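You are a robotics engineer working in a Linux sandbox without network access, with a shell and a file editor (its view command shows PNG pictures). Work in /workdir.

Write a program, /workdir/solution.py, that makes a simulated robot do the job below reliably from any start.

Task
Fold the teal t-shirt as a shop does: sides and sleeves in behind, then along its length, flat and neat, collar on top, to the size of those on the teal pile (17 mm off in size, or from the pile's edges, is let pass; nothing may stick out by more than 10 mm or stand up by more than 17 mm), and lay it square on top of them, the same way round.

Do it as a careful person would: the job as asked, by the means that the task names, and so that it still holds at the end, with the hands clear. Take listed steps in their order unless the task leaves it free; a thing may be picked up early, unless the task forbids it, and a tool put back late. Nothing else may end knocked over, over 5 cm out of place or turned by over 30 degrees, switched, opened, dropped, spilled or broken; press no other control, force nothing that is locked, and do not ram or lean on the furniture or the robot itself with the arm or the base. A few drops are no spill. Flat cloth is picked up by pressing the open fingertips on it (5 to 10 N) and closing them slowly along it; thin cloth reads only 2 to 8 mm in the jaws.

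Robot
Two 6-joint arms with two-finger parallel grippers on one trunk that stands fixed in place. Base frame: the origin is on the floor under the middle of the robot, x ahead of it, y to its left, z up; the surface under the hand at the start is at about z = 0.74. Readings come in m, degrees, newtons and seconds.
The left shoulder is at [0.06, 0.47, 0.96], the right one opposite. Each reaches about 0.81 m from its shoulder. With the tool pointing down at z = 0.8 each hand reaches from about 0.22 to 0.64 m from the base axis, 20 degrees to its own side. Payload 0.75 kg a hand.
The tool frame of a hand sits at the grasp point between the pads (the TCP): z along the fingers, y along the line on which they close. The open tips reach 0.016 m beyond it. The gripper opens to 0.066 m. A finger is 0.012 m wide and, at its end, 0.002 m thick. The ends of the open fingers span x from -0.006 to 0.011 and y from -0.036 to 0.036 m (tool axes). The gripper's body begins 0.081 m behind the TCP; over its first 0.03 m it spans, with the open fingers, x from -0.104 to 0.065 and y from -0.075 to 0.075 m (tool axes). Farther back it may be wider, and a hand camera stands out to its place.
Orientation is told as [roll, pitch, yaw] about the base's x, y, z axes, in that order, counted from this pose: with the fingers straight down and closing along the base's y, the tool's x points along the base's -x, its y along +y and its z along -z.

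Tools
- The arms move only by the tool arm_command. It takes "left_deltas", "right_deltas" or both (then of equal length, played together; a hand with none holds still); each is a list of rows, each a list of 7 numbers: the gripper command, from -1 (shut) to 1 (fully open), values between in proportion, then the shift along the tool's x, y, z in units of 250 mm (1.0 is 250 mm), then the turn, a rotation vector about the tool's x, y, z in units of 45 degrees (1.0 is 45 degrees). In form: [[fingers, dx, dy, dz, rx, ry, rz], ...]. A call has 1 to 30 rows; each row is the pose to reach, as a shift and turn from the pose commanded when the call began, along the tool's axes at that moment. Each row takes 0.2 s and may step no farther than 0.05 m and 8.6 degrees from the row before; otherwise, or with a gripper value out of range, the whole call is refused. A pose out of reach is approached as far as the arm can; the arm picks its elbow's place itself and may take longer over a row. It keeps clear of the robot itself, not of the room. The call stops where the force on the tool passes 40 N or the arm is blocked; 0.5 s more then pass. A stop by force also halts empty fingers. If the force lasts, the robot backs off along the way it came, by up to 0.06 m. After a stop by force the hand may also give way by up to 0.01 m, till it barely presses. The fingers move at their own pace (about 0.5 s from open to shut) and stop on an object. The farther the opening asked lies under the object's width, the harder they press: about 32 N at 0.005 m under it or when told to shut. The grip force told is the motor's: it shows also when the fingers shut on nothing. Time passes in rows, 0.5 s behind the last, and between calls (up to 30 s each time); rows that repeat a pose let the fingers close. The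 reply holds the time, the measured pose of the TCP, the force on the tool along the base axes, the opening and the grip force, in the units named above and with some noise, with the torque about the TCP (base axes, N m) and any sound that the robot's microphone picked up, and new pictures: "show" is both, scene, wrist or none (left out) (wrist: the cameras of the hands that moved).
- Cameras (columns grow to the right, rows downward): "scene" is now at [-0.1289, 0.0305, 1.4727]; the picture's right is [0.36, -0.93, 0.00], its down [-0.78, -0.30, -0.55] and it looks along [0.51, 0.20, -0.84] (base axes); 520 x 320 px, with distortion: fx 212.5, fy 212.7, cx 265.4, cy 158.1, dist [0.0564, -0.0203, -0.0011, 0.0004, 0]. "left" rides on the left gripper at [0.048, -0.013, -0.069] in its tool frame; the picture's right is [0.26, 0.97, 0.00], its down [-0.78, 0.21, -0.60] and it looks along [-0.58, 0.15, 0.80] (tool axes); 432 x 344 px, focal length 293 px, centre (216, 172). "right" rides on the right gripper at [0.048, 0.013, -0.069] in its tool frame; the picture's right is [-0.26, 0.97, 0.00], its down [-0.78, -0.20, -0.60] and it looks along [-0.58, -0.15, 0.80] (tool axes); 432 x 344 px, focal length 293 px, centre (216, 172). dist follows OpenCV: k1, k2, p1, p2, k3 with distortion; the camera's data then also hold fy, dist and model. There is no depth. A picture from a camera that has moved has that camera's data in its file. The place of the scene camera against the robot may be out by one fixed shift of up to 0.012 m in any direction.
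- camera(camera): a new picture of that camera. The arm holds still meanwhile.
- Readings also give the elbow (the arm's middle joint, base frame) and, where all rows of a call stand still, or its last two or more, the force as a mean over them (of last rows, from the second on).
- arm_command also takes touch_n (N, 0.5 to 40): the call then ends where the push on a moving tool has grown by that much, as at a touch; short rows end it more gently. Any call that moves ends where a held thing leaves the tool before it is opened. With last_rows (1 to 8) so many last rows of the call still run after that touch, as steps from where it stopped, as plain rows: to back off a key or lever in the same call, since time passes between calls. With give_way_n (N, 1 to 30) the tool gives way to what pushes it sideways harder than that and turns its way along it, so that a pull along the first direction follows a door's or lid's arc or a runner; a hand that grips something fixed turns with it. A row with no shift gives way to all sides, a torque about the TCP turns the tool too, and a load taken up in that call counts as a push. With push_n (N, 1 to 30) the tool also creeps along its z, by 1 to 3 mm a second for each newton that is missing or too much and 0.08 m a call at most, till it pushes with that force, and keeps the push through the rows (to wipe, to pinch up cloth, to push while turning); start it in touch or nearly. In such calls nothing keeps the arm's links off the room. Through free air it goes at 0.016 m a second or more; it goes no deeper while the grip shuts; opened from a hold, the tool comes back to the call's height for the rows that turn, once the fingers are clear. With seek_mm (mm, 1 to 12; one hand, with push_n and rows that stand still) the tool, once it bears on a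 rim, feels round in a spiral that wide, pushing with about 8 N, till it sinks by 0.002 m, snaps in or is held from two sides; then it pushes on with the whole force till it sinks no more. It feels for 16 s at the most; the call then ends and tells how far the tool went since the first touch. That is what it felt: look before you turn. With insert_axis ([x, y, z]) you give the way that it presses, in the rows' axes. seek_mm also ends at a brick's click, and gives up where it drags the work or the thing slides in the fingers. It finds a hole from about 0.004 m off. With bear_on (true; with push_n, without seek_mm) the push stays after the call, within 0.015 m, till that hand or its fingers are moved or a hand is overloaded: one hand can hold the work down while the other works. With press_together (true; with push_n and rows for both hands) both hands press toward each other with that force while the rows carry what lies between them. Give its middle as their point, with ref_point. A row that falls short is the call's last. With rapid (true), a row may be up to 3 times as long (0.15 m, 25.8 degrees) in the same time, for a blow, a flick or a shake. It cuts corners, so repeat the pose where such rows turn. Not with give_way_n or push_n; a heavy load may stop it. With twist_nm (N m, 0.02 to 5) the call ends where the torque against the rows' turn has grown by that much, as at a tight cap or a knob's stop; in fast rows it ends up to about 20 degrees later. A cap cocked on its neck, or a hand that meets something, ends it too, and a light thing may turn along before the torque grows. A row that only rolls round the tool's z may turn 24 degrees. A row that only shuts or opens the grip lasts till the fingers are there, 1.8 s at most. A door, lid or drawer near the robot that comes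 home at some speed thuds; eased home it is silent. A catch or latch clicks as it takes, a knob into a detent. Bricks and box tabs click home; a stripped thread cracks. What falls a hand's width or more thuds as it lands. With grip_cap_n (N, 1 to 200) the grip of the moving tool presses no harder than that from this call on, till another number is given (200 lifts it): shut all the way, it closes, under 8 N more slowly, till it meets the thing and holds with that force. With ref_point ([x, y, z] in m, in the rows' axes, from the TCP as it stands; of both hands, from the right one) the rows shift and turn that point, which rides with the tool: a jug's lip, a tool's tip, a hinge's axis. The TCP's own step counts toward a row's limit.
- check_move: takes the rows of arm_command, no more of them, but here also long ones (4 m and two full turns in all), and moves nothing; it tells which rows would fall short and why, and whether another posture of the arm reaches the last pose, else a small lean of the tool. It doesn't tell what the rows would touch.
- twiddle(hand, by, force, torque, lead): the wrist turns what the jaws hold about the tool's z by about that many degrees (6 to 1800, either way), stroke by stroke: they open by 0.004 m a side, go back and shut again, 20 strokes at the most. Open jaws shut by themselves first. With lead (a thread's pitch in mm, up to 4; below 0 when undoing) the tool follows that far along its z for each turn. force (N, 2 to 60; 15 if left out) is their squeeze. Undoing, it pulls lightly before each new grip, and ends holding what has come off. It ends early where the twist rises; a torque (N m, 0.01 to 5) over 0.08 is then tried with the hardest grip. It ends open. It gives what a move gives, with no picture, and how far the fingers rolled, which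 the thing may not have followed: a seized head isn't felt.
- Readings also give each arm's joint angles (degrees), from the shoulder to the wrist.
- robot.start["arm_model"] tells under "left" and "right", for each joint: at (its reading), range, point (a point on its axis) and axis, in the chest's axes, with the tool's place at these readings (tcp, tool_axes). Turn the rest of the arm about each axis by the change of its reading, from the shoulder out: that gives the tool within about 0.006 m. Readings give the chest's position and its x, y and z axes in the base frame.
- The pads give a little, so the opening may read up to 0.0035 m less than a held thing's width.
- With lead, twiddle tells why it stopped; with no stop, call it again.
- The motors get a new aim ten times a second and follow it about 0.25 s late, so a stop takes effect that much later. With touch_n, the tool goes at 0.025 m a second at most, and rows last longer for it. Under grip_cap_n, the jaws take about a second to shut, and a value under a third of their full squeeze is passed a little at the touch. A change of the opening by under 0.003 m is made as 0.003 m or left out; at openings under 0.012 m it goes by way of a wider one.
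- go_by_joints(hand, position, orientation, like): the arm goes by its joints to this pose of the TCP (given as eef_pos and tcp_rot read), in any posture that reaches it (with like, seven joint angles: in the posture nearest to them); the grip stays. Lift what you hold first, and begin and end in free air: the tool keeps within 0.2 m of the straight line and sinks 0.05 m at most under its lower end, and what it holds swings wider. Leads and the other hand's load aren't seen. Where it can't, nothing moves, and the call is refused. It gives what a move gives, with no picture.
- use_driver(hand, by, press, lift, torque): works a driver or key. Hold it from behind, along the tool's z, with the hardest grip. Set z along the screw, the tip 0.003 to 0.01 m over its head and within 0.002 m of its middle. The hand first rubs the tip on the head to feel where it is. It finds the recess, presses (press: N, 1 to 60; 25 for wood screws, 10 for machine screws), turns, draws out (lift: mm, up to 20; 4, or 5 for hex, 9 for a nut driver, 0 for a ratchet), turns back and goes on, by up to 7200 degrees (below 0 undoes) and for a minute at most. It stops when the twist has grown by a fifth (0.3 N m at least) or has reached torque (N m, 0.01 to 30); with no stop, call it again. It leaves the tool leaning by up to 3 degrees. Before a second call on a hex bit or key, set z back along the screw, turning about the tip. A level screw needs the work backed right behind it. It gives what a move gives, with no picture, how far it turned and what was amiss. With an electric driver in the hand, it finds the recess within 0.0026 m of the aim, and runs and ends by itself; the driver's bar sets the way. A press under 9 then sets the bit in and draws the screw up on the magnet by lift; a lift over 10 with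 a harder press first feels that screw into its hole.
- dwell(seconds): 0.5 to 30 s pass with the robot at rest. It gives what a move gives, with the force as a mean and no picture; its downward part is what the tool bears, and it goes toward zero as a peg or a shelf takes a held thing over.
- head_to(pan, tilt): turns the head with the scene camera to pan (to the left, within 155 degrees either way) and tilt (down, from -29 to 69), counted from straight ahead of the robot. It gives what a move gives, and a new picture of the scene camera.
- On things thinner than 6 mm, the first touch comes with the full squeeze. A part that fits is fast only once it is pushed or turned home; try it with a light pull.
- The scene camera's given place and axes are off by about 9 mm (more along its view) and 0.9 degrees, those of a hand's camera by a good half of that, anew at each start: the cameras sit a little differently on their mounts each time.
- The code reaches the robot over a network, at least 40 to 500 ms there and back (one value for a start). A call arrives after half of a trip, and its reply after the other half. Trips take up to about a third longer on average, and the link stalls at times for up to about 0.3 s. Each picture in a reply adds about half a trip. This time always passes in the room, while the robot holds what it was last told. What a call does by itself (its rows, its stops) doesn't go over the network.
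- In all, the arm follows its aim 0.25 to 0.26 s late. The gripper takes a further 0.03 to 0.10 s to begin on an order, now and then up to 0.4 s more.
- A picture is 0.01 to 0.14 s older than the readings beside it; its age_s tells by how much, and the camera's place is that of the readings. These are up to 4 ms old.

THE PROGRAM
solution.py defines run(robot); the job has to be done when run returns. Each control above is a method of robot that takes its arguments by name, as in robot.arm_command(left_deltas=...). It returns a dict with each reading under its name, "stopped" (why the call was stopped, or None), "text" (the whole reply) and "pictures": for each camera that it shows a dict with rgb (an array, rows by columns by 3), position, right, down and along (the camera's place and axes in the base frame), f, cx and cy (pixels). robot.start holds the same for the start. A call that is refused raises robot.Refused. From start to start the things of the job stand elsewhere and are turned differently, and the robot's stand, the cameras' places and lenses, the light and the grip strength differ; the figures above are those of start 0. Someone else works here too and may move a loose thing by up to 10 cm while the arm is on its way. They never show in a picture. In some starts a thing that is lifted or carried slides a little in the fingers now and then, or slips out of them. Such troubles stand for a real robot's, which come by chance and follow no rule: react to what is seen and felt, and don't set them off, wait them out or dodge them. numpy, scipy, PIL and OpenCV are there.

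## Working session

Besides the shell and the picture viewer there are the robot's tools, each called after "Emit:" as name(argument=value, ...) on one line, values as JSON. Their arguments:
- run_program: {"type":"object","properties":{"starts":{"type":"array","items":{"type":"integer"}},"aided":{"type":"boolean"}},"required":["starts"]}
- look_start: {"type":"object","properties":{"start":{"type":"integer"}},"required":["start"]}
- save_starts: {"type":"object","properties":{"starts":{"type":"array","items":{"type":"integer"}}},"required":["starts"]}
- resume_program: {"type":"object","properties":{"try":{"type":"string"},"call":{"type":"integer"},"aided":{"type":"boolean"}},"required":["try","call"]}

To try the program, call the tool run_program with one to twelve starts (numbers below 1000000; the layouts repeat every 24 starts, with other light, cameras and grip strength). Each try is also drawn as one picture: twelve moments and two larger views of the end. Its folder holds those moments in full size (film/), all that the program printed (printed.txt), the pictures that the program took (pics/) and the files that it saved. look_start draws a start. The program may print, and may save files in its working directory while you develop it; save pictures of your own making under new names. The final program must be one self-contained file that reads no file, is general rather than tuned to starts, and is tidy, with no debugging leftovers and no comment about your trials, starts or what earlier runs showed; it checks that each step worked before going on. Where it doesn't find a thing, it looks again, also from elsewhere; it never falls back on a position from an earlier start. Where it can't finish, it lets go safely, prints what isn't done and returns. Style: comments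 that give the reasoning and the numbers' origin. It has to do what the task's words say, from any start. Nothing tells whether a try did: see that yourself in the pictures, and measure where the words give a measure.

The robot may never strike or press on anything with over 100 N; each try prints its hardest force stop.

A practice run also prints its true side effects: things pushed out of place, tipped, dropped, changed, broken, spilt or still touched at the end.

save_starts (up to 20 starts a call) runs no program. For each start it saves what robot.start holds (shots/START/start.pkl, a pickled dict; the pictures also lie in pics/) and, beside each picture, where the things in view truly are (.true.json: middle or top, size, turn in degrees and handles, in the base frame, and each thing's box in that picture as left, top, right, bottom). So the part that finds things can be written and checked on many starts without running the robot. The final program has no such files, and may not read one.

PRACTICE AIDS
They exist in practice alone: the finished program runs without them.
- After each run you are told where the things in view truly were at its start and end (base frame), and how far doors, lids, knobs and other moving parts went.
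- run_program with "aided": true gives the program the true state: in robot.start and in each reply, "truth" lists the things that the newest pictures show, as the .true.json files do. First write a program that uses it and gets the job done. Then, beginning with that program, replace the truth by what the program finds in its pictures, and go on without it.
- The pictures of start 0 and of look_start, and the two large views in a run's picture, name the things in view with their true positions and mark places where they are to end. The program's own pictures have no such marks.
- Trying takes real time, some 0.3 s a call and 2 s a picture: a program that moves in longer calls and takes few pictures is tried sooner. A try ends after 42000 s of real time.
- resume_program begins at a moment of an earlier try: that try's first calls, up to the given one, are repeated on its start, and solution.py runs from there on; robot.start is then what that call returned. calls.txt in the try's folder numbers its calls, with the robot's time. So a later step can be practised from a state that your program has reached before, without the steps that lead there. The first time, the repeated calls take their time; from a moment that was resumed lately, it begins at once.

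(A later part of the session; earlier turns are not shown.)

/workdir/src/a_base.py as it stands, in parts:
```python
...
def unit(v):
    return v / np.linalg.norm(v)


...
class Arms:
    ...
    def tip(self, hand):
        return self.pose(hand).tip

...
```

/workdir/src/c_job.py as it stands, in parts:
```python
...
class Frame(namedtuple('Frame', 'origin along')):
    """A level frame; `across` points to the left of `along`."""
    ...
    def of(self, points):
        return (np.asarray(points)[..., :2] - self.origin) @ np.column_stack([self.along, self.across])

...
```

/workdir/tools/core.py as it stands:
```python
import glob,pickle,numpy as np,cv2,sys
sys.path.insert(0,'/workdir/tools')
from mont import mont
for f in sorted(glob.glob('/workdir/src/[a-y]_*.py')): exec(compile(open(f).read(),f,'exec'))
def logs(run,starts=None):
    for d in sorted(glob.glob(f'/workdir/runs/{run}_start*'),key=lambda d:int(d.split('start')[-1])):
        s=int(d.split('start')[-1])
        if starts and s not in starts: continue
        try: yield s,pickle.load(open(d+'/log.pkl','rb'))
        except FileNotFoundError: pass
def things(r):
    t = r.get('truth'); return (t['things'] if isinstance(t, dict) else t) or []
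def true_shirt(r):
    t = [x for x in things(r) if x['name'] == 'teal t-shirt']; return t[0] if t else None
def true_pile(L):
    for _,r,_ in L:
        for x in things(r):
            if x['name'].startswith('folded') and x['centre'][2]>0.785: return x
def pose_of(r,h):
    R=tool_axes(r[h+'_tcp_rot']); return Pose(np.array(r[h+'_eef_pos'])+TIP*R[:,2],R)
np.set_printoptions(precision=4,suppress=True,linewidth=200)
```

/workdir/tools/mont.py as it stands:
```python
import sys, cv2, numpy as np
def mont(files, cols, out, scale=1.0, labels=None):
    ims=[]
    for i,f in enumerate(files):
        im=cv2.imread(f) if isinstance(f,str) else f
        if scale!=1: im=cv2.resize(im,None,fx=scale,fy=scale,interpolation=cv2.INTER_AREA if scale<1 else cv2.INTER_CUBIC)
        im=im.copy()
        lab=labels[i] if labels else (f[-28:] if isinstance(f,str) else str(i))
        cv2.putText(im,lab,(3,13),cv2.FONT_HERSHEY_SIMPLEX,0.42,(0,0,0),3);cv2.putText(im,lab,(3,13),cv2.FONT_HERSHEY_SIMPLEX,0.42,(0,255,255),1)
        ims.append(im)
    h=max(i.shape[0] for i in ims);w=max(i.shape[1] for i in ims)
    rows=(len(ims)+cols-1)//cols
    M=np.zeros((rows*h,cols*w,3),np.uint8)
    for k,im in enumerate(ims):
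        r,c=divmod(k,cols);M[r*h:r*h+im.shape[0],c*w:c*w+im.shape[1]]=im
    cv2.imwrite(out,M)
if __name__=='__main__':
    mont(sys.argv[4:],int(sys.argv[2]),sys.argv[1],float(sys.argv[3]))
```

View /tmp/b.png

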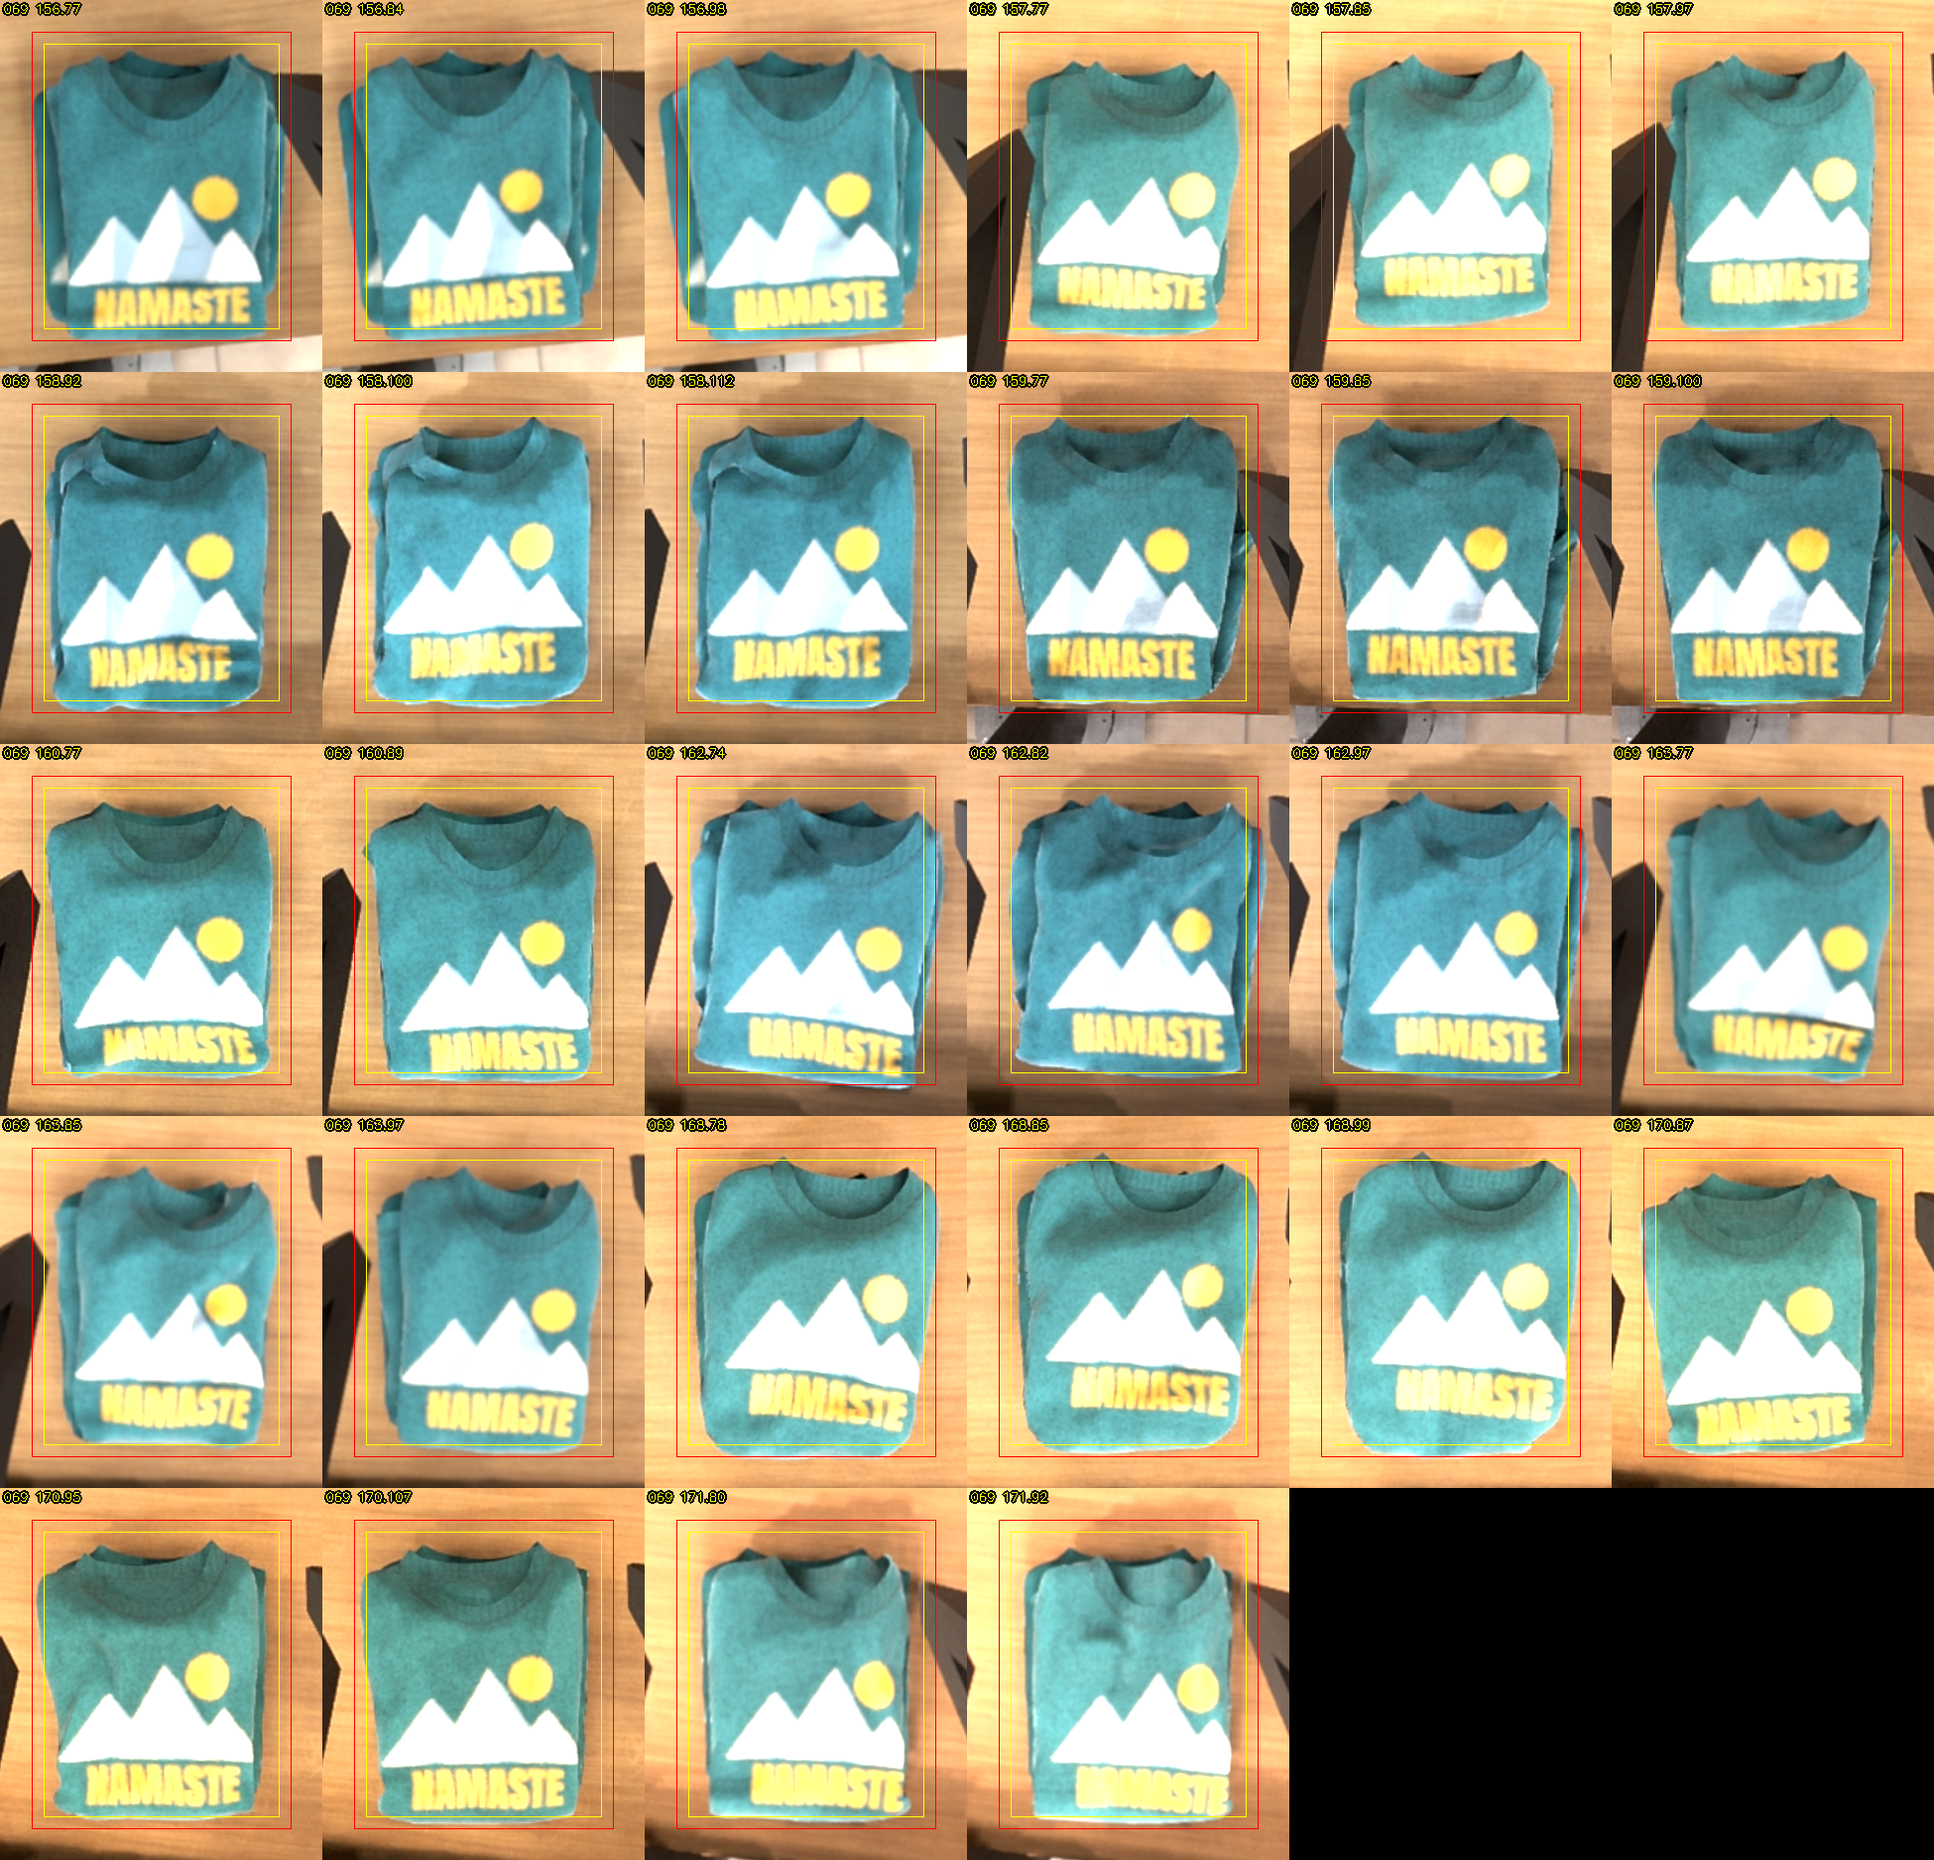

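View /tmp/d.png

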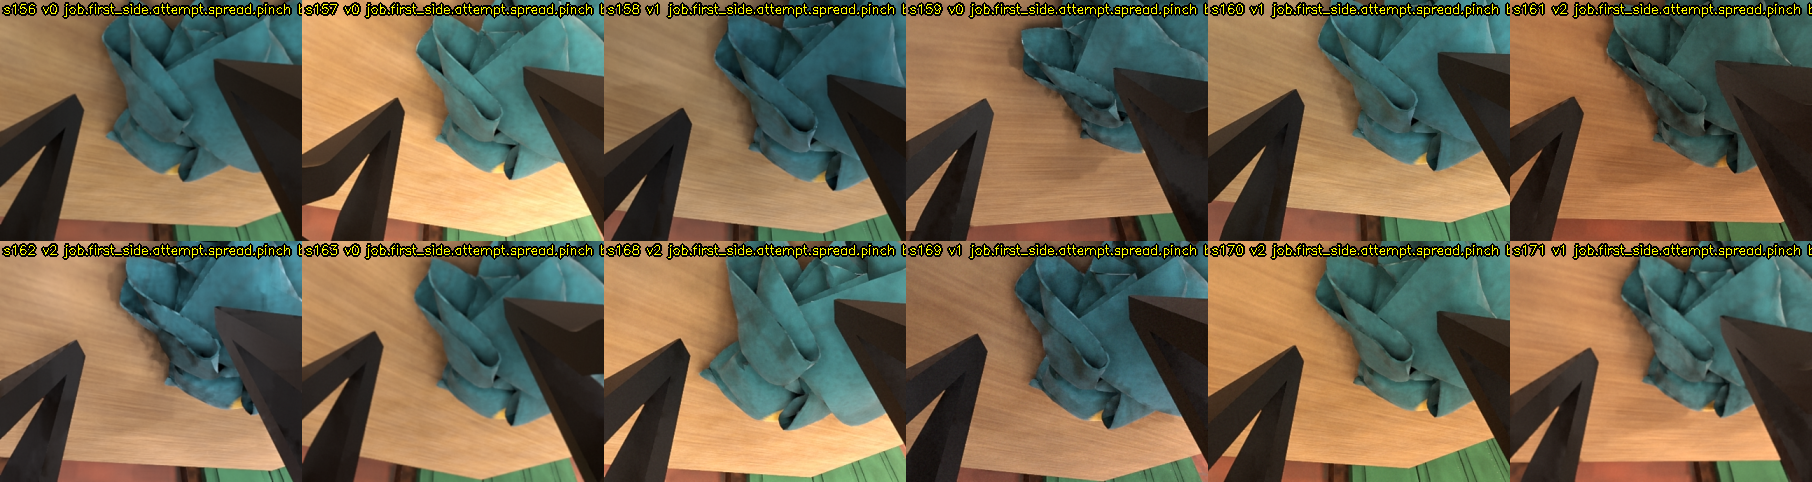

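```bash
cd /workdir && cat > tools/x1.py <<'E'
exec(open('tools/core.py').read())
import re
for run in sys.argv[1].split(','):
  for s,L in logs(run):
    k=[i for i,(t,r,_) in enumerate(L) if re.search(r'spread.*pinch!',t)]
    if not k: continue
    i=k[0]; r0=L[i-1][1]; T=true_shirt(L[i-2][1]); 
    if not T: continue
    out=[]
    for h,idx in (('right',(1,2)),('left',(0,3))):
        p=pose_of(r0,h); y=unit(p.axes[:2,1]); f=Frame(p.tip[:2],y*(1 if h=='right' else -1))
        out.append(np.round(1000*f.of(np.array(T['own_corners'])[list(idx)])).astype(int).tolist())
    c=[j for j in range(i+1,len(L)) if 'spread.carry' in L[j][0]]
    if len(c)<3: continue
    r=L[c[0]][1]; T2=true_shirt(r)
    d=np.linalg.norm(np.array(T2['own_corners'][1])-pose_of(r,'right').tip) if T2 else 0
    gapd=[round(1000*(pose_of(L[j][1],'left').tip[1]-pose_of(L[j][1],'right').tip[1])) for j in c]
    print(run,s,len(k),'R hem,cuff',out[0],'L cuff',out[1][1],'gap',L[k[-1]][1]['left_finger_gap'],L[k[-1]][1]['right_finger_gap'],'hemdist',round(1000*d),'span',gapd,'Fy',[round(L[j][1]['right_contact_force'][1]-L[j][1]['left_contact_force'][1],1) for j in c])
E
ls runs | cut -d_ -f1 | uniq -c | awk '$1>=6{printf "%s ",$2}'; echo; python3 tools/x1.py 055,056,057,058,059,060,061,062,063,064,065,069 2>&1 | cut -c1-200
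```

```text
004 005 007 008 009 010 011 021 023 024 028 033 043 044 064 065 069 
064 120 1 R hem,cuff [[54, -2], [17, 15]] L cuff [-28, 21] gap 0.0037 0.004 hemdist 285 span [422, 416, 424] Fy [5.1, 3.1, 5.5]
064 121 1 R hem,cuff [[31, -2], [-9, -1]] L cuff [-15, 13] gap 0.0026 0.003 hemdist 326 span [431, 432, 430] Fy [2.2, 2.3, 1.8]
064 123 1 R hem,cuff [[48, 9], [8, 10]] L cuff [-33, 9] gap 0.0034 0.0038 hemdist 297 span [426, 426, 427] Fy [4.6, 4.4, 1.7]
064 125 1 R hem,cuff [[35, 1], [-5, -5]] L cuff [-31, -5] gap 0.0035 0.0027 hemdist 269 span [431, 430, 430] Fy [3.5, 1.2, 2.3]
064 128 7 R hem,cuff [[57, -11], [19, 5]] L cuff [-37, 11] gap 0.0037 0.0037 hemdist 282 span [427, 423, 430, 395, 398, 429, 344, 346, 350, 427, 423, 432, 424, 422, 424, 402, 401, 408, 394, 395, 404] 
064 131 1 R hem,cuff [[29, 11], [-9, -4]] L cuff [-18, -5] gap 0.004 0.0026 hemdist 302 span [427, 428, 427] Fy [3.7, 3.4, 0.9]
064 134 1 R hem,cuff [[33, 7], [-6, -2]] L cuff [-4, 20] gap 0.0036 0.0029 hemdist 288 span [429, 429, 428] Fy [1.0, 0.9, 2.6]
064 135 1 R hem,cuff [[30, 9], [-6, -8]] L cuff [-30, -5] gap 0.0043 0.0024 hemdist 318 span [426, 422, 429] Fy [1.6, 0.4, 2.0]
064 136 1 R hem,cuff [[33, 5], [-7, -4]] L cuff [-23, 4] gap 0.0042 0.0018 hemdist 297 span [426, 427, 427] Fy [1.9, 2.2, 2.7]
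064 137 8 R hem,cuff [[36, 4], [-3, -4]] L cuff [-33, 1] gap 0.0041 0.003 hemdist 256 span [421, 420, 427, 339, 340, 351, 432, 432, 440, 428, 428, 431, 426, 434, 430, 423, 430, 426, 433, 422, 431, 422
064 138 1 R hem,cuff [[30, 5], [-9, -8]] L cuff [-35, -13] gap 0.0032 0.002 hemdist 313 span [426, 427, 427] Fy [3.5, 0.3, 1.2]
064 139 1 R hem,cuff [[24, 7], [-16, 3]] L cuff [-27, -4] gap 0.0032 0.002 hemdist 309 span [425, 427, 429] Fy [2.0, 1.5, 3.2]
065 144 1 R hem,cuff [[48, -11], [12, 6]] L cuff [-27, 25] gap 0.0112 0.0083 hemdist 292 span [430, 431, 425] Fy [4.6, 2.1, 2.5]
065 145 1 R hem,cuff [[38, 5], [-3, 5]] L cuff [-17, 12] gap 0.0027 0.0034 hemdist 285 span [434, 433, 431] Fy [4.0, 3.4, 1.6]
065 146 1 R hem,cuff [[36, -4], [-3, -12]] L cuff [-30, 2] gap 0.0024 0.0018 hemdist 239 span [427, 424, 426] Fy [1.3, 1.6, 1.8]
065 147 1 R hem,cuff [[46, 11], [6, 12]] L cuff [-30, 9] gap 0.0028 0.0039 hemdist 286 span [425, 429, 427] Fy [4.4, 2.5, 1.5]
065 148 1 R hem,cuff [[39, 23], [1, 12]] L cuff [4, 9] gap 0.0036 0.0031 hemdist 293 span [425, 427, 429] Fy [3.4, 2.9, 3.4]
065 149 1 R hem,cuff [[32, 3], [-9, -3]] L cuff [-30, -9] gap 0.004 0.0029 hemdist 270 span [429, 429, 428] Fy [3.5, 1.0, 1.3]
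065 150 1 R hem,cuff [[44, 3], [4, 1]] L cuff [-23, 6] gap 0.0029 0.0038 hemdist 288 span [422, 425, 427] Fy [5.3, 2.5, 1.2]
065 151 1 R hem,cuff [[51, 0], [11, 9]] L cuff [-35, 17] gap 0.0028 0.0037 hemdist 304 span [427, 426, 427] Fy [4.5, 2.1, 2.8]
065 152 1 R hem,cuff [[58, -8], [21, 9]] L cuff [-41, 9] gap 0.0041 0.0039 hemdist 279 span [425, 422, 424] Fy [4.3, 1.2, 1.6]
065 153 1 R hem,cuff [[53, -16], [17, 4]] L cuff [-34, 11] gap 0.0032 0.0038 hemdist 294 span [423, 421, 427] Fy [4.1, 1.4, 3.1]
065 154 1 R hem,cuff [[52, -5], [12, 6]] L cuff [-41, 17] gap 0.0032 0.0035 hemdist 295 span [425, 415, 426] Fy [5.2, 1.0, 1.2]
065 155 1 R hem,cuff [[29, 12], [-8, -3]] L cuff [-24, -3] gap 0.0036 0.0024 hemdist 300 span [429, 427, 426] Fy [5.4, 1.4, 1.4]
069 156 1 R hem,cuff [[53, 3], [13, 9]] L cuff [-29, 15] gap 0.0036 0.0039 hemdist 290 span [422, 418, 422] Fy [5.6, 2.4, 2.0]
069 157 1 R hem,cuff [[28, 6], [-12, 3]] L cuff [-30, 7] gap 0.0032 0.0032 hemdist 304 span [423, 428, 428] Fy [2.4, 1.5, 2.6]
069 158 1 R hem,cuff [[32, 4], [-7, -4]] L cuff [0, 23] gap 0.0016 0.0026 hemdist 117 span [423, 430, 427] Fy [2.7, 1.2, 1.2]
069 159 1 R hem,cuff [[30, 16], [-6, -1]] L cuff [-29, -5] gap 0.0034 0.0028 hemdist 285 span [425, 423, 428] Fy [2.6, 2.6, 3.0]
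069 160 1 R hem,cuff [[34, 0], [-6, -9]] L cuff [-27, -2] gap 0.0041 0.002 hemdist 267 span [424, 421, 430] Fy [2.5, 0.9, -0.1]
069 161 1 R hem,cuff [[36, 4], [-3, -5]] L cuff [-30, 4] gap 0.0032 0.0027 hemdist 314 span [426, 422, 431] Fy [4.0, 1.7, 0.6]
069 162 1 R hem,cuff [[32, 10], [-6, -3]] L cuff [-35, -18] gap 0.0037 0.0027 hemdist 304 span [424, 426, 430] Fy [2.8, 2.3, 1.7]
069 163 1 R hem,cuff [[26, 12], [-14, 6]] L cuff [-27, 0] gap 0.0035 0.0026 hemdist 303 span [425, 425, 427] Fy [2.7, 3.1, 1.2]
069 168 1 R hem,cuff [[49, -10], [12, 7]] L cuff [-19, 23] gap 0.0032 0.0038 hemdist 293 span [426, 426, 424] Fy [3.0, 2.6, 2.4]
069 169 1 R hem,cuff [[30, -1], [-10, 1]] L cuff [-27, 5] gap 0.0037 0.0038 hemdist 40 span [405, 402, 421] Fy [12.8, 10.2, 9.7]
069 170 1 R hem,cuff [[35, 1], [-4, -7]] L cuff [-19, 5] gap 0.0038 0.0027 hemdist 275 span [420, 423, 422] Fy [2.8, 2.3, 0.4]
069 171 1 R hem,cuff [[45, 8], [3, 9]] L cuff [-34, 4] gap 0.0032 0.0032 hemdist 286 span [424, 423, 425] Fy [5.3, 3.0, 1.7]
```

```bash
cd /workdir && for s in 156 157 158 159 160 162 163 168 170 171; do echo == $s; grep -hE "^(SLABS|FIX|OVERHANG|GOAL|SIGHT|HOME|SHOVE|TROUBLE)" runs/069_start$s/log.txt | cut -c1-150; done
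```

```text
== 156
HOME F(0.480,-0.466,-11.7)
SLABS start [(0.481, -0.469, -12.0), (0.483, -0.483, -11.0), (0.489, -0.476, -13.0)]
SLABS fetched [(0.384, -0.198, -5.0), (0.403, -0.245, -8.0)]
SIGHT F(0.395,-0.194,-5.0)
GOAL F(0.276,-0.207,-4.1) F(0.267,-0.188,-4.1)
SLABS laid [(0.384, -0.198, -5.0), (0.403, -0.245, -8.0)]
OVERHANG [5.0, -1.0, -16.0, 29.0] [-22.0, -18.0]
FIX [0.003, 0.0206] 1.8863151850774396
OVERHANG [0.0, -1.0, -3.0, 26.0] [-14.0, -13.0]
FIX [0.0006, 0.0136] 0.5025942000504141
SLABS squared [(0.387, -0.187, -2.0), (0.404, -0.24, -8.0)]
OVERHANG [2.0, -1.0, -1.0, 24.0] [-13.0, -12.0]
SHOVE [-90.0, 0.14, 10.0, 185.7143] F(0.381,-0.196,-4.1) F(0.427,-0.330,21.9) F(0.422,-0.333,16.6)
SHOVE [0.0, 0.07, -10.0, -185.7143] F(0.422,-0.333,16.6) F(0.494,-0.333,3.6) F(0.437,-0.332,14.2)
SHOVE [0.0, 0.07, -10.0, -371.4286] F(0.437,-0.332,14.2) F(0.507,-0.343,-11.8) F(0.455,-0.333,4.4)
SHOVE [-90.0, 0.135, 10.0, -96.3155] F(0.455,-0.333,4.4) F(0.474,-0.468,-8.6) F(0.458,-0.467,-13.0)
SHOVE [-90.0, 0.07, 10.0, 0.0] F(0.458,-0.467,-13.0) F(0.455,-0.538,-13.0) F(0.444,-0.549,-18.3)
SHOVE [90.0, 0.0896, -4.6674, 0.0] F(0.444,-0.549,-18.3) F(0.480,-0.466,-18.3) F(0.473,-0.470,-17.7)
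SLABS home [(0.48, -0.462, -14.0), (0.475, -0.474, -17.0), (0.472, -0.471, -17.0)]
== 157
HOME F(0.423,-0.447,-25.6)
SLABS start [(0.417, -0.444, -26.0), (0.416, -0.448, -25.0), (0.423, -0.444, -28.0)]
SLABS fetched [(0.378, -0.181, 2.0)]
SIGHT F(0.376,-0.165,3.0)
GOAL F(0.270,-0.187,2.6) F(0.266,-0.186,2.6)
SLABS laid [(0.378, -0.181, 2.0)]
OVERHANG [9.0, -20.0, -17.0, -2.0] [-8.0, -3.0]
FIX [0.0146, 0.0059] 2.172370899059814
OVERHANG [1.0, -15.0, -16.0, -8.0] [-4.0, -3.0]
SLABS squared [(0.378, -0.181, 2.0)]
OVERHANG [3.0, -15.0, -15.0, -8.0] [-3.0, -3.0]
SHOVE [-90.0, 0.14, 10.0, -185.7143] F(0.380,-0.181,2.6) F(0.379,-0.323,-23.4) F(0.370,-0.319,-22.1)
TROUBLE no folded shirt with its print on top is in view
== 158
HOME F(0.479,-0.495,-30.3)
SLABS start [(0.475, -0.495, -30.0), (0.473, -0.499, -29.0), (0.48, -0.497, -31.0)]
SLABS fetched [(0.375, -0.183, 1.0)]
SIGHT F(0.373,-0.170,1.5)
GOAL F(0.264,-0.177,1.2) F(0.264,-0.181,1.2)
SLABS laid [(0.375, -0.183, 1.0)]
OVERHANG [12.0, -14.0, -7.0, -4.0] [-2.0, -1.0]
FIX [0.0132, 0.0015] 0.2654462552308847
OVERHANG [8.0, -8.0, -8.0, -4.0] [-2.0, -2.0]
SLABS squared [(0.375, -0.183, 1.0)]
OVERHANG [10.0, -7.0, -8.0, -2.0] [-3.0, -3.0]
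SHOVE [-90.0, 0.07, 9.9819, 185.7143] F(0.378,-0.179,1.2) F(0.400,-0.246,14.2) F(0.392,-0.244,14.1)
SHOVE [-90.0, 0.14, 10.0, -185.7143] F(0.392,-0.244,14.1) F(0.419,-0.383,-11.9) F(0.407,-0.381,-11.3)
SHOVE [0.0, 0.0922, -10.0, -141.0046] F(0.407,-0.381,-11.3) F(0.490,-0.425,-24.3) F(0.504,-0.417,-19.0)
SHOVE [-90.0, 0.0817, 7.5799, -159.1163] F(0.504,-0.417,-19.0) F(0.479,-0.495,-32.0) F(0.470,-0.490,-37.8)
SLABS home [(0.466, -0.489, -36.0), (0.461, -0.493, -35.0), (0.446, -0.472, -34.0)]
== 159
HOME F(0.575,-0.621,-22.9)
SLABS start []
SLABS fetched [(0.381, -0.189, 0.0), (0.388, -0.195, 1.0)]
SIGHT F(0.406,-0.190,1.7)
GOAL F(0.273,-0.197,0.8) F(0.266,-0.188,0.8)
SLABS laid [(0.381, -0.189, 0.0)]
OVERHANG [3.0, -6.0, -5.0, 11.0] [-8.0, -9.0]
FIX [0.0045, 0.0084] -0.13091831822569136
OVERHANG [2.0, -5.0, -4.0, 13.0] [-9.0, -8.0]
FIX [0.0034, 0.0085] 0.30278761247344926
SLABS squared [(0.381, -0.189, 0.0), (0.388, -0.195, 1.0)]
OVERHANG [4.0, -5.0, -5.0, 12.0] [-9.0, -9.0]
SHOVE [-90.0, 0.14, 10.0, 92.8571] F(0.380,-0.186,0.8) F(0.422,-0.322,13.8) F(0.404,-0.322,9.1)
SHOVE [-90.0, 0.24, 10.0, -54.1667] F(0.404,-0.322,9.1) F(0.458,-0.559,-3.9) F(0.422,-0.555,-8.6)
SHOVE [-90.0, 0.07, 10.0, 185.7143] F(0.422,-0.555,-8.6) F(0.431,-0.626,4.4) F(0.422,-0.627,0.8)
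SHOVE [-90.0, 0.07, 10.0, -185.7143] F(0.422,-0.627,0.8) F(0.427,-0.698,-12.2) F(0.414,-0.692,-16.8)
SHOVE [0.0, 0.133, 10.0, 0.0] F(0.414,-0.692,-16.8) F(0.548,-0.708,-16.8) F(0.539,-0.724,-22.0)
SHOVE [90.0, 0.109, 3.0611, 0.0] F(0.539,-0.724,-22.0) F(0.575,-0.621,-22.0) F(0.582,-0.611,-21.5)
SLABS home []
== 160
HOME F(0.464,-0.546,-32.2)
SLABS start [(0.46, -0.545, -32.0), (0.457, -0.549, -31.0), (0.465, -0.547, -34.0)]
SLABS fetched [(0.385, -0.184, 1.0)]
SIGHT F(0.386,-0.178,1.0)
GOAL F(0.273,-0.189,1.3) F(0.271,-0.185,1.3)
SLABS laid [(0.385, -0.184, 1.0)]
OVERHANG [6.0, -16.0, -8.0, -1.0] [-4.0, -6.0]
SLABS squared [(0.385, -0.184, 1.0)]
OVERHANG [10.0, -16.0, -5.0, 0.0] [-3.0, -7.0]
SHOVE [-90.0, 0.14, 10.0, -185.7143] F(0.386,-0.182,1.3) F(0.382,-0.324,-24.7) F(0.369,-0.318,-22.9)
TROUBLE no folded shirt with its print on top is in view
== 162
HOME F(0.425,-0.529,-0.0)
SLABS start [(0.42, -0.523, 0.0), (0.425, -0.53, 1.0), (0.429, -0.525, -2.0)]
SLABS fetched [(0.369, -0.19, 1.0), (0.376, -0.196, 2.0)]
SIGHT F(0.365,-0.186,3.8)
GOAL F(0.256,-0.200,2.0) F(0.257,-0.195,2.0)
SLABS laid [(0.369, -0.19, 1.0), (0.376, -0.196, 2.0)]
OVERHANG [18.0, -14.0, -8.0, 21.0] [-15.0, -8.0]
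FIX [0.0157, 0.0121] 2.649056774149208
OVERHANG [8.0, -11.0, -4.0, 21.0] [-13.0, -7.0]
FIX [0.0098, 0.0102] 2.349754671328519
SLABS squared [(0.369, -0.19, 1.0), (0.376, -0.196, 2.0)]
OVERHANG [10.0, -10.0, -2.0, 20.0] [-11.0, -6.0]
SHOVE [-90.0, 0.24, 7.0225, 0.0] F(0.371,-0.191,2.0) F(0.409,-0.430,2.0) F(0.385,-0.432,0.4)
SHOVE [-90.0, 0.07, 10.0, 185.7143] F(0.385,-0.432,0.4) F(0.406,-0.500,13.4) F(0.398,-0.510,11.9)
SHOVE [-90.0, 0.07, 10.0, -185.7143] F(0.398,-0.510,11.9) F(0.417,-0.578,-1.1) F(0.408,-0.587,-3.1)
SHOVE [90.0, 0.0588, -10.0, 0.0] F(0.408,-0.587,-3.1) F(0.421,-0.529,-3.1) F(0.416,-0.530,-1.5)
SLABS home [(0.411, -0.526, -3.0), (0.415, -0.535, -2.0), (0.419, -0.534, -3.0)]
== 163
HOME F(0.431,-0.394,17.6)
SLABS start [(0.428, -0.391, 17.0), (0.434, -0.396, 18.0), (0.438, -0.386, 16.0)]
SLABS fetched [(0.369, -0.19, 2.0), (0.376, -0.194, 3.0)]
SIGHT F(0.366,-0.156,3.6)
GOAL F(0.263,-0.195,3.1) F(0.256,-0.194,3.1)
SLABS laid [(0.369, -0.19, 2.0), (0.376, -0.194, 3.0)]
OVERHANG [9.0, -12.0, -18.0, 8.0] [-13.0, -6.0]
FIX [0.0103, 0.0104] 2.773742919806419
OVERHANG [4.0, -10.0, -17.0, 5.0] [-11.0, -7.0]
SLABS squared [(0.369, -0.19, 2.0), (0.376, -0.194, 3.0)]
OVERHANG [9.0, -10.0, -17.0, 6.0] [-11.0, -7.0]
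SHOVE [-90.0, 0.2093, 6.7912, 62.113] F(0.370,-0.188,3.1) F(0.429,-0.390,16.1) F(0.425,-0.400,17.7)
SLABS home [(0.422, -0.396, 17.0), (0.429, -0.401, 18.0), (0.433, -0.393, 17.0)]
== 168
HOME F(0.449,-0.390,-3.9)
SLABS start [(0.45, -0.392, -4.0), (0.453, -0.401, -3.0), (0.458, -0.397, -5.0)]
SLABS fetched [(0.377, -0.198, -3.0), (0.382, -0.207, -2.0)]
SIGHT F(0.383,-0.204,3.0)
GOAL F(0.267,-0.196,-2.5) F(0.263,-0.190,-2.5)
SLABS laid [(0.377, -0.197, -3.0), (0.382, -0.207, -2.0)]
OVERHANG [11.0, -2.0, -11.0, 16.0] [-13.0, -6.0]
FIX [0.0064, 0.0104] 2.9043245236233695
OVERHANG [6.0, 0.0, -12.0, 15.0] [-13.0, -7.0]
FIX [0.0032, 0.0109] 2.388893456481438
SLABS squared [(0.377, -0.197, -3.0), (0.382, -0.207, -2.0)]
OVERHANG [10.0, 1.0, -11.0, 14.0] [-13.0, -8.0]
SHOVE [-90.0, 0.14, 9.8054, 185.7143] F(0.377,-0.195,-2.5) F(0.426,-0.328,23.5) F(0.401,-0.339,16.8)
SHOVE [90.0, 0.07, -10.0, 185.7143] F(0.401,-0.339,16.8) F(0.385,-0.270,29.8) F(0.382,-0.262,26.5)
SHOVE [-90.0, 0.14, 10.0, -185.7143] F(0.382,-0.262,26.5) F(0.438,-0.393,0.5) F(0.409,-0.384,-6.8)
SHOVE [90.0, 0.04, -10.0, 0.0] F(0.409,-0.384,-6.8) F(0.420,-0.345,-6.8) F(0.421,-0.332,-12.0)
SHOVE [90.0, 0.07, -10.0, 0.0] F(0.421,-0.332,-12.0) F(0.447,-0.266,-12.0) F(0.452,-0.261,-16.2)
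SHOVE [-90.0, 0.1249, 8.5167, 104.0806] F(0.452,-0.261,-16.2) F(0.449,-0.387,-3.2) F(0.432,-0.381,-13.0)
SLABS home [(0.43, -0.382, -13.0), (0.434, -0.392, -12.0), (0.437, -0.394, -12.0)]
== 170
HOME F(0.358,-0.594,-27.1)
SLABS start [(0.357, -0.592, -27.0), (0.356, -0.596, -26.0), (0.363, -0.593, -29.0)]
SLABS fetched [(0.378, -0.181, 4.0)]
SIGHT F(0.383,-0.186,4.1)
GOAL F(0.269,-0.188,4.5) F(0.263,-0.186,4.5)
SLABS laid [(0.378, -0.181, 4.0)]
OVERHANG [8.0, -15.0, 6.0, -8.0] [7.0, 0.0]
FIX [0.0118, -0.0041] -2.5466669055616156
OVERHANG [3.0, -14.0, -1.0, -7.0] [3.0, -2.0]
SLABS squared [(0.378, -0.181, 4.0)]
OVERHANG [6.0, -14.0, -2.0, -8.0] [3.0, -2.0]
SHOVE [-90.0, 0.24, -7.1175, 0.0] F(0.378,-0.177,4.5) F(0.367,-0.418,4.5) F(0.391,-0.408,2.4)
SHOVE [-90.0, 0.1853, 0.8087, -140.2761] F(0.391,-0.408,2.4) F(0.359,-0.590,-23.6) F(0.361,-0.591,-24.2)
SLABS home [(0.36, -0.59, -25.0), (0.358, -0.594, -25.0), (0.365, -0.59, -27.0)]
== 171
HOME F(0.443,-0.524,16.2)
SLABS start [(0.444, -0.523, 16.0), (0.45, -0.527, 17.0), (0.454, -0.518, 15.0)]
SLABS fetched [(0.375, -0.199, 6.0), (0.382, -0.199, 8.0)]
SIGHT F(0.384,-0.208,8.9)
GOAL F(0.265,-0.214,6.3) F(0.260,-0.211,6.3)
SLABS laid [(0.374, -0.199, 6.0), (0.382, -0.199, 8.0)]
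OVERHANG [7.0, -20.0, -17.0, -8.0] [-4.0, -6.0]
SLABS squared [(0.374, -0.199, 6.0), (0.382, -0.199, 8.0)]
OVERHANG [8.0, -20.0, -17.0, -7.0] [-5.0, 5.0]
SHOVE [-90.0, 0.24, -0.7818, 54.1667] F(0.374,-0.198,6.3) F(0.424,-0.433,19.3) F(0.414,-0.432,12.3)
SHOVE [-90.0, 0.0957, 5.2614, 0.0] F(0.414,-0.432,12.3) F(0.443,-0.524,12.3) F(0.433,-0.529,5.9)
SLABS home [(0.432, -0.526, 5.0), (0.44, -0.527, 7.0), (0.444, -0.522, 6.0)]
```

```bash
cd /workdir && python3 tools/u4.py 069 156,157,159,162,163,168,170,171 | cut -c1-170
```

```text
156 strip len 403 W [148 150 154 157 149 149 154 155 157 156 153 148] near [74 75 80 83 74 75 79 80 82 83 82 83]
156 stage len 220 W [160 159 162 169 167 165 147] near [80 78 80 85 84 83 78]
156 laid len 234 W [197 204 199 196 191 185 171] near [ 94 102 100  98  96  92  86]
157 strip len 411 W [152 151 149 146 145 144 146 146 146 145 142 140] near [74 75 75 73 72 72 74 75 76 76 76 77]
157 stage len 205 W [168 163 162 160 162 158   0] near [84 83 81 79 81 81  0]
157 laid len 219 W [170 172 164 159 156 152 117] near [85 86 83 80 80 77 48]
159 strip len 385 W [144 147 155 144 143 142 143 143 143 143 144 144] near [71 73 83 72 72 71 73 75 76 77 78 77]
159 stage len 209 W [155 157 161 164 163 153   0] near [77 79 81 82 81 78  0]
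159 laid len 234 W [184 187 195 186 174 167 150] near [83 85 98 92 87 83 71]
162 strip len 413 W [165 167 167 163 161 158 156 153 148 144 150 153] near [82 84 84 82 80 79 78 77 76 75 83 92]
162 stage len 218 W [164 171 175 175 180 180 101] near [81 85 86 85 90 93 85]
162 laid len 229 W [196 203 198 193 188 178 179] near [ 99 102 100  98  96  94  94]
163 strip len 422 W [150 151 151 145 145 146 147 148 147 147 143 142] near [74 76 77 73 72 73 75 76 77 78 78 79]
163 stage len 217 W [155 155 158 158 159 157  70] near [78 78 78 79 80 79  0]
163 laid len 223 W [182 179 175 167 163 160 143] near [90 92 89 84 84 83 78]
168 strip len 421 W [169 174 172 166 162 160 156 152 148 142 135 129] near [82 87 86 83 81 80 78 78 79 80 79 79]
168 stage len 221 W [171 176 173 167 163 165 145] near [83 88 87 84 82 83 65]
168 laid len 241 W [196 195 190 185  87 172 164] near [98 99 96 93  0 88 85]
170 strip len 397 W [162 163 159 159 157 154 152 145 139 138 132 127] near [79 81 81 80 78 77 79 80 79 78 77 76]
170 stage len 216 W [163 163 160 159 158 162  71] near [80 82 80 80 79 80 71]
170 laid len 227 W [190 188 184 176 170 164 153] near [96 93 92 89 85 82 73]
171 strip len 389 W [149 154 151 150 149 151 151 150 147 144 136 134] near [75 77 76 75 74 76 78 78 78 77 76 74]
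171 stage len 211 W [149 155 156 161 168 147   0] near [73 76 77 79 83 83  0]
171 laid len 220 W [166 166 165 164  74  71 132] near [81 83 84 86  0  0 65]
```

View /tmp/a.png

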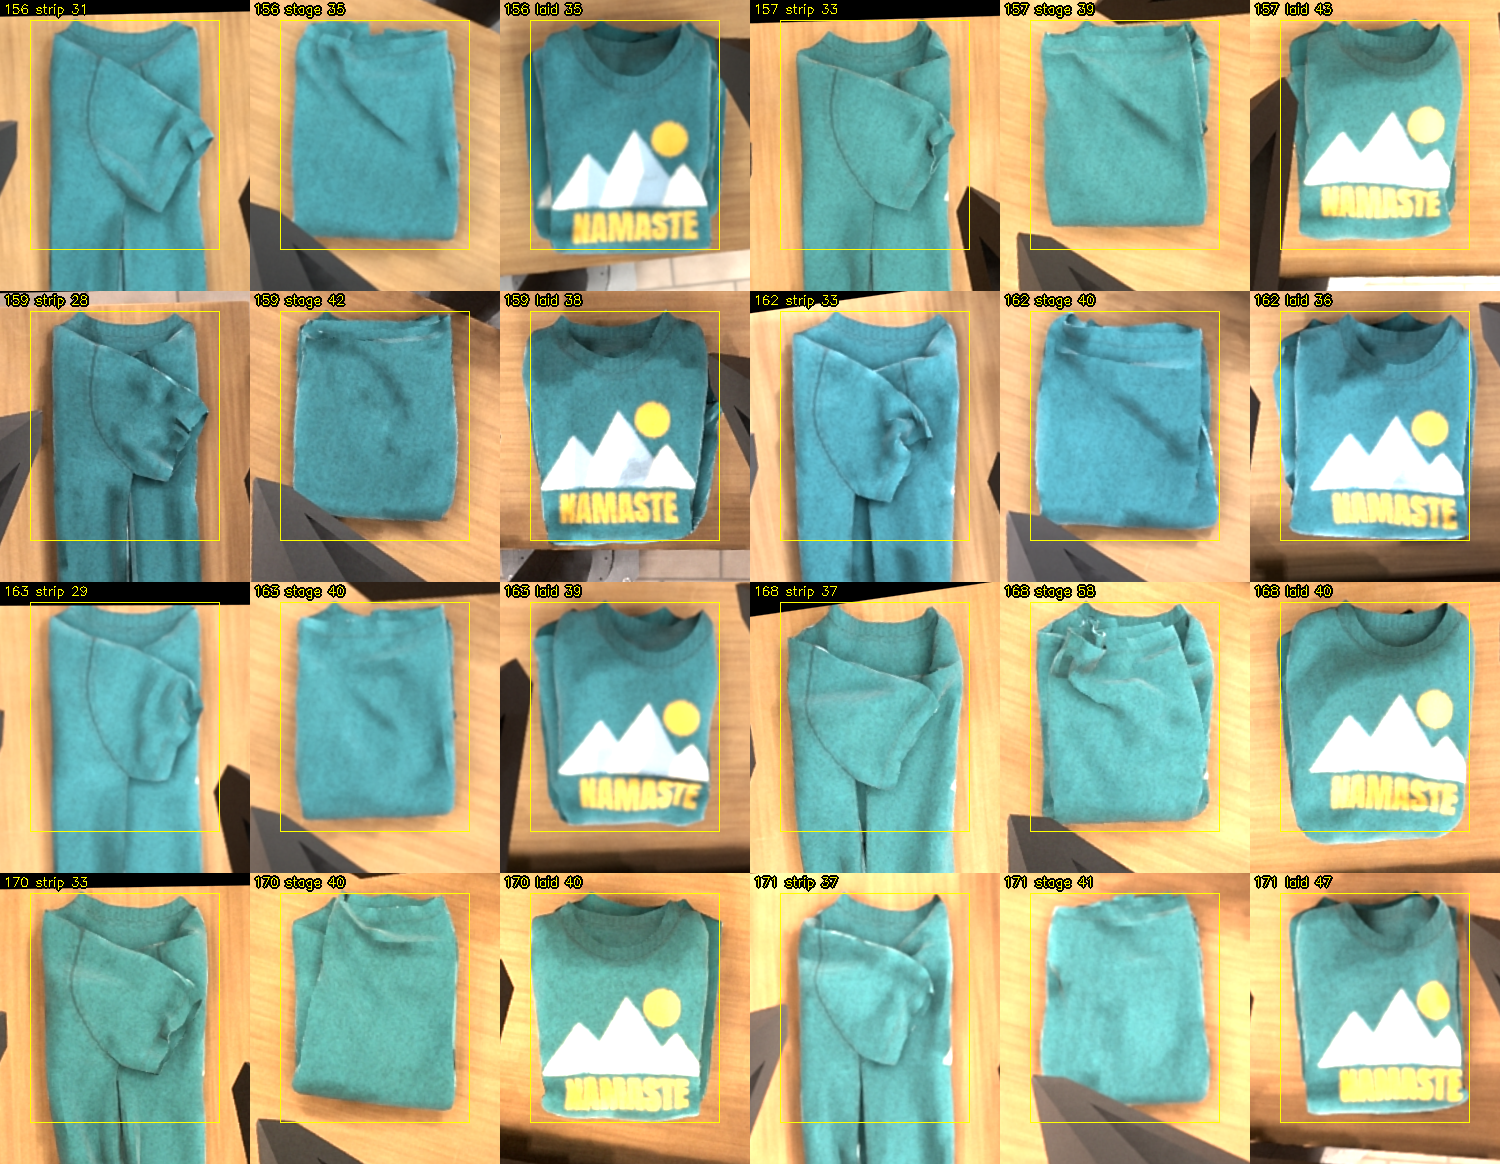

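```bash
cd /workdir && head -1 runs/065_start144/log.txt | cut -c1-400; python3 tools/u4.py 065 | cut -c1-170
```

```text
variant 6 {'span': 0.285, 'span2': 0.305, 'pull': 0.025, 'nfold': 0.08, 'nhem': 0.088, 'fold': 0.0725, 'hemfold': 0.074, 'fsweep': 0.03, 'bite': 0.01, 'lat': 0.014, 'lpitch': 26, 'back': 0.195, 'short': 0.016, 'sweep': 0.03, 'hemroll': 7, 'end': 0.013, 'out': 0.225, 'lean': 15, 'shoveh': 0.011}
144 strip len 421 W [168 172 172 171 170 169 170 171 174 174 178 181] near [81 86 86 86 85 84 86 87 89 90 90 90]
144 stage len 228 W [184 188 189 190 189 187 170] near [90 94 95 96 94 92 86]
144 laid len 228 W [207 206 201 195 188 184 176] near [103 105 102  99  97  92  87]
145 strip len 415 W [156 161 160 160 159 161 166 168 169 169 168 165] near [77 81 80 80 79 81 84 86 87 88 88 89]
145 stage len 220 W [177 175 181 183 182 177  95] near [87 88 90 91 91 89 83]
145 laid len 237 W [194 195 188 182 176 177 173] near [95 99 96 92 88 88 85]
146 strip len 408 W [166 166 168 170 170 170 174 175 176 178 179 179] near [82 83 84 86 85 85 87 87 87 88 90 91]
146 stage len 229 W [188 188 189 191 191 189 182] near [95 94 95 95 95 94 89]
146 laid len 238 W [199 205 196 192 184 181 183] near [ 96 103  99  97  92  90  89]
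147 strip len 382 W [164 162 158 154 155 156 157 159 159 160 160 103] near [82 81 78 75 79 82 84 86 88 89 91 38]
147 stage len 211 W [177 175 176 174 174 169   0] near [90 88 88 86 87 87  0]
147 laid len 235 W [198 218 202 188 179 174 158] near [105 111 107  96  93  89  87]
148 strip len 424 W [164 167 167 165 166 159 157 165 172 179 181 179] near [ 80  82  84  83  84  78  76  84  91  98 101 102]
148 stage len 227 W [199 205 199 196 195 189 136] near [ 99 104 100  99 100  98  92]
148 laid len 243 W [183 193 162 163 164 160 161] near [77 79 83 83 82 78 77]
149 strip len 413 W [163 165 166 166 165 166 169 170 171 173 172 172] near [80 83 84 83 81 83 85 85 85 86 86 86]
149 stage len 223 W [186 188 189 189 186 177 161] near [93 94 95 95 93 87 83]
149 laid len 230 W [217 223 208 196 189 185 164] near [110 110 106 100  97  94  88]
150 strip len 371 W [156 159 158 158 158 162 166 168 170 170 167  78] near [78 80 80 79 78 83 85 87 88 89 88  0]
150 stage len 214 W [175 178 179 180 182 181   0] near [86 89 89 89 91 92  0]
150 laid len 237 W [176 192 189 186 181 177 175] near [81 95 96 93 90 89 89]
151 strip len 412 W [175 174 173 174 173 174 178 177 176 175 173 166] near [87 87 87 88 86 87 90 90 89 89 88 88]
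151 stage len 221 W [190 189 196 203 202 196 165] near [ 93  93  97 101 100  95  90]
151 laid len 244 W [202 218 215 212 206 194 185] near [107 106 106 110 110 103  95]
152 strip len 410 W [179 182 183 181 181 181 183 185 185 185 186 184] near [88 91 92 90 91 90 92 92 92 92 91 90]
152 stage len 219 W [189 194 199 201 201 198 121] near [ 92  95  98 100 100  98  89]
153 strip len 400 W [171 171 172 171 171 172 176 176 176 176 173 171] near [86 85 86 86 86 86 88 89 88 89 88 87]
153 stage len 221 W [189 187 185 185 189 187 132] near [94 92 93 94 94 92 86]
153 laid len 230 W [184 203 198 193 183 182 179] near [101 103 101  98  95  91  87]
154 strip len 404 W [180 181 179 177 175 173 175 175 176 178 178 178] near [89 90 90 89 88 86 88 90 92 93 95 95]
154 stage len 223 W [189 185 183 188 191 192 188] near [92 92 91 94 95 94 94]
154 laid len 239 W [213 227 217 207 196 193 188] near [121 117 112 107 103  98  93]
155 strip len 405 W [168 167 166 165 166 163 167 168 169 168 167 164] near [84 83 84 83 83 81 84 85 86 85 86 87]
155 stage len 214 W [189 192 196 197 194 187   0] near [90 95 98 99 98 95  0]
155 laid len 237 W [212 210 204 196 190 186 183] near [107 108 104  99  97  95  93]
```

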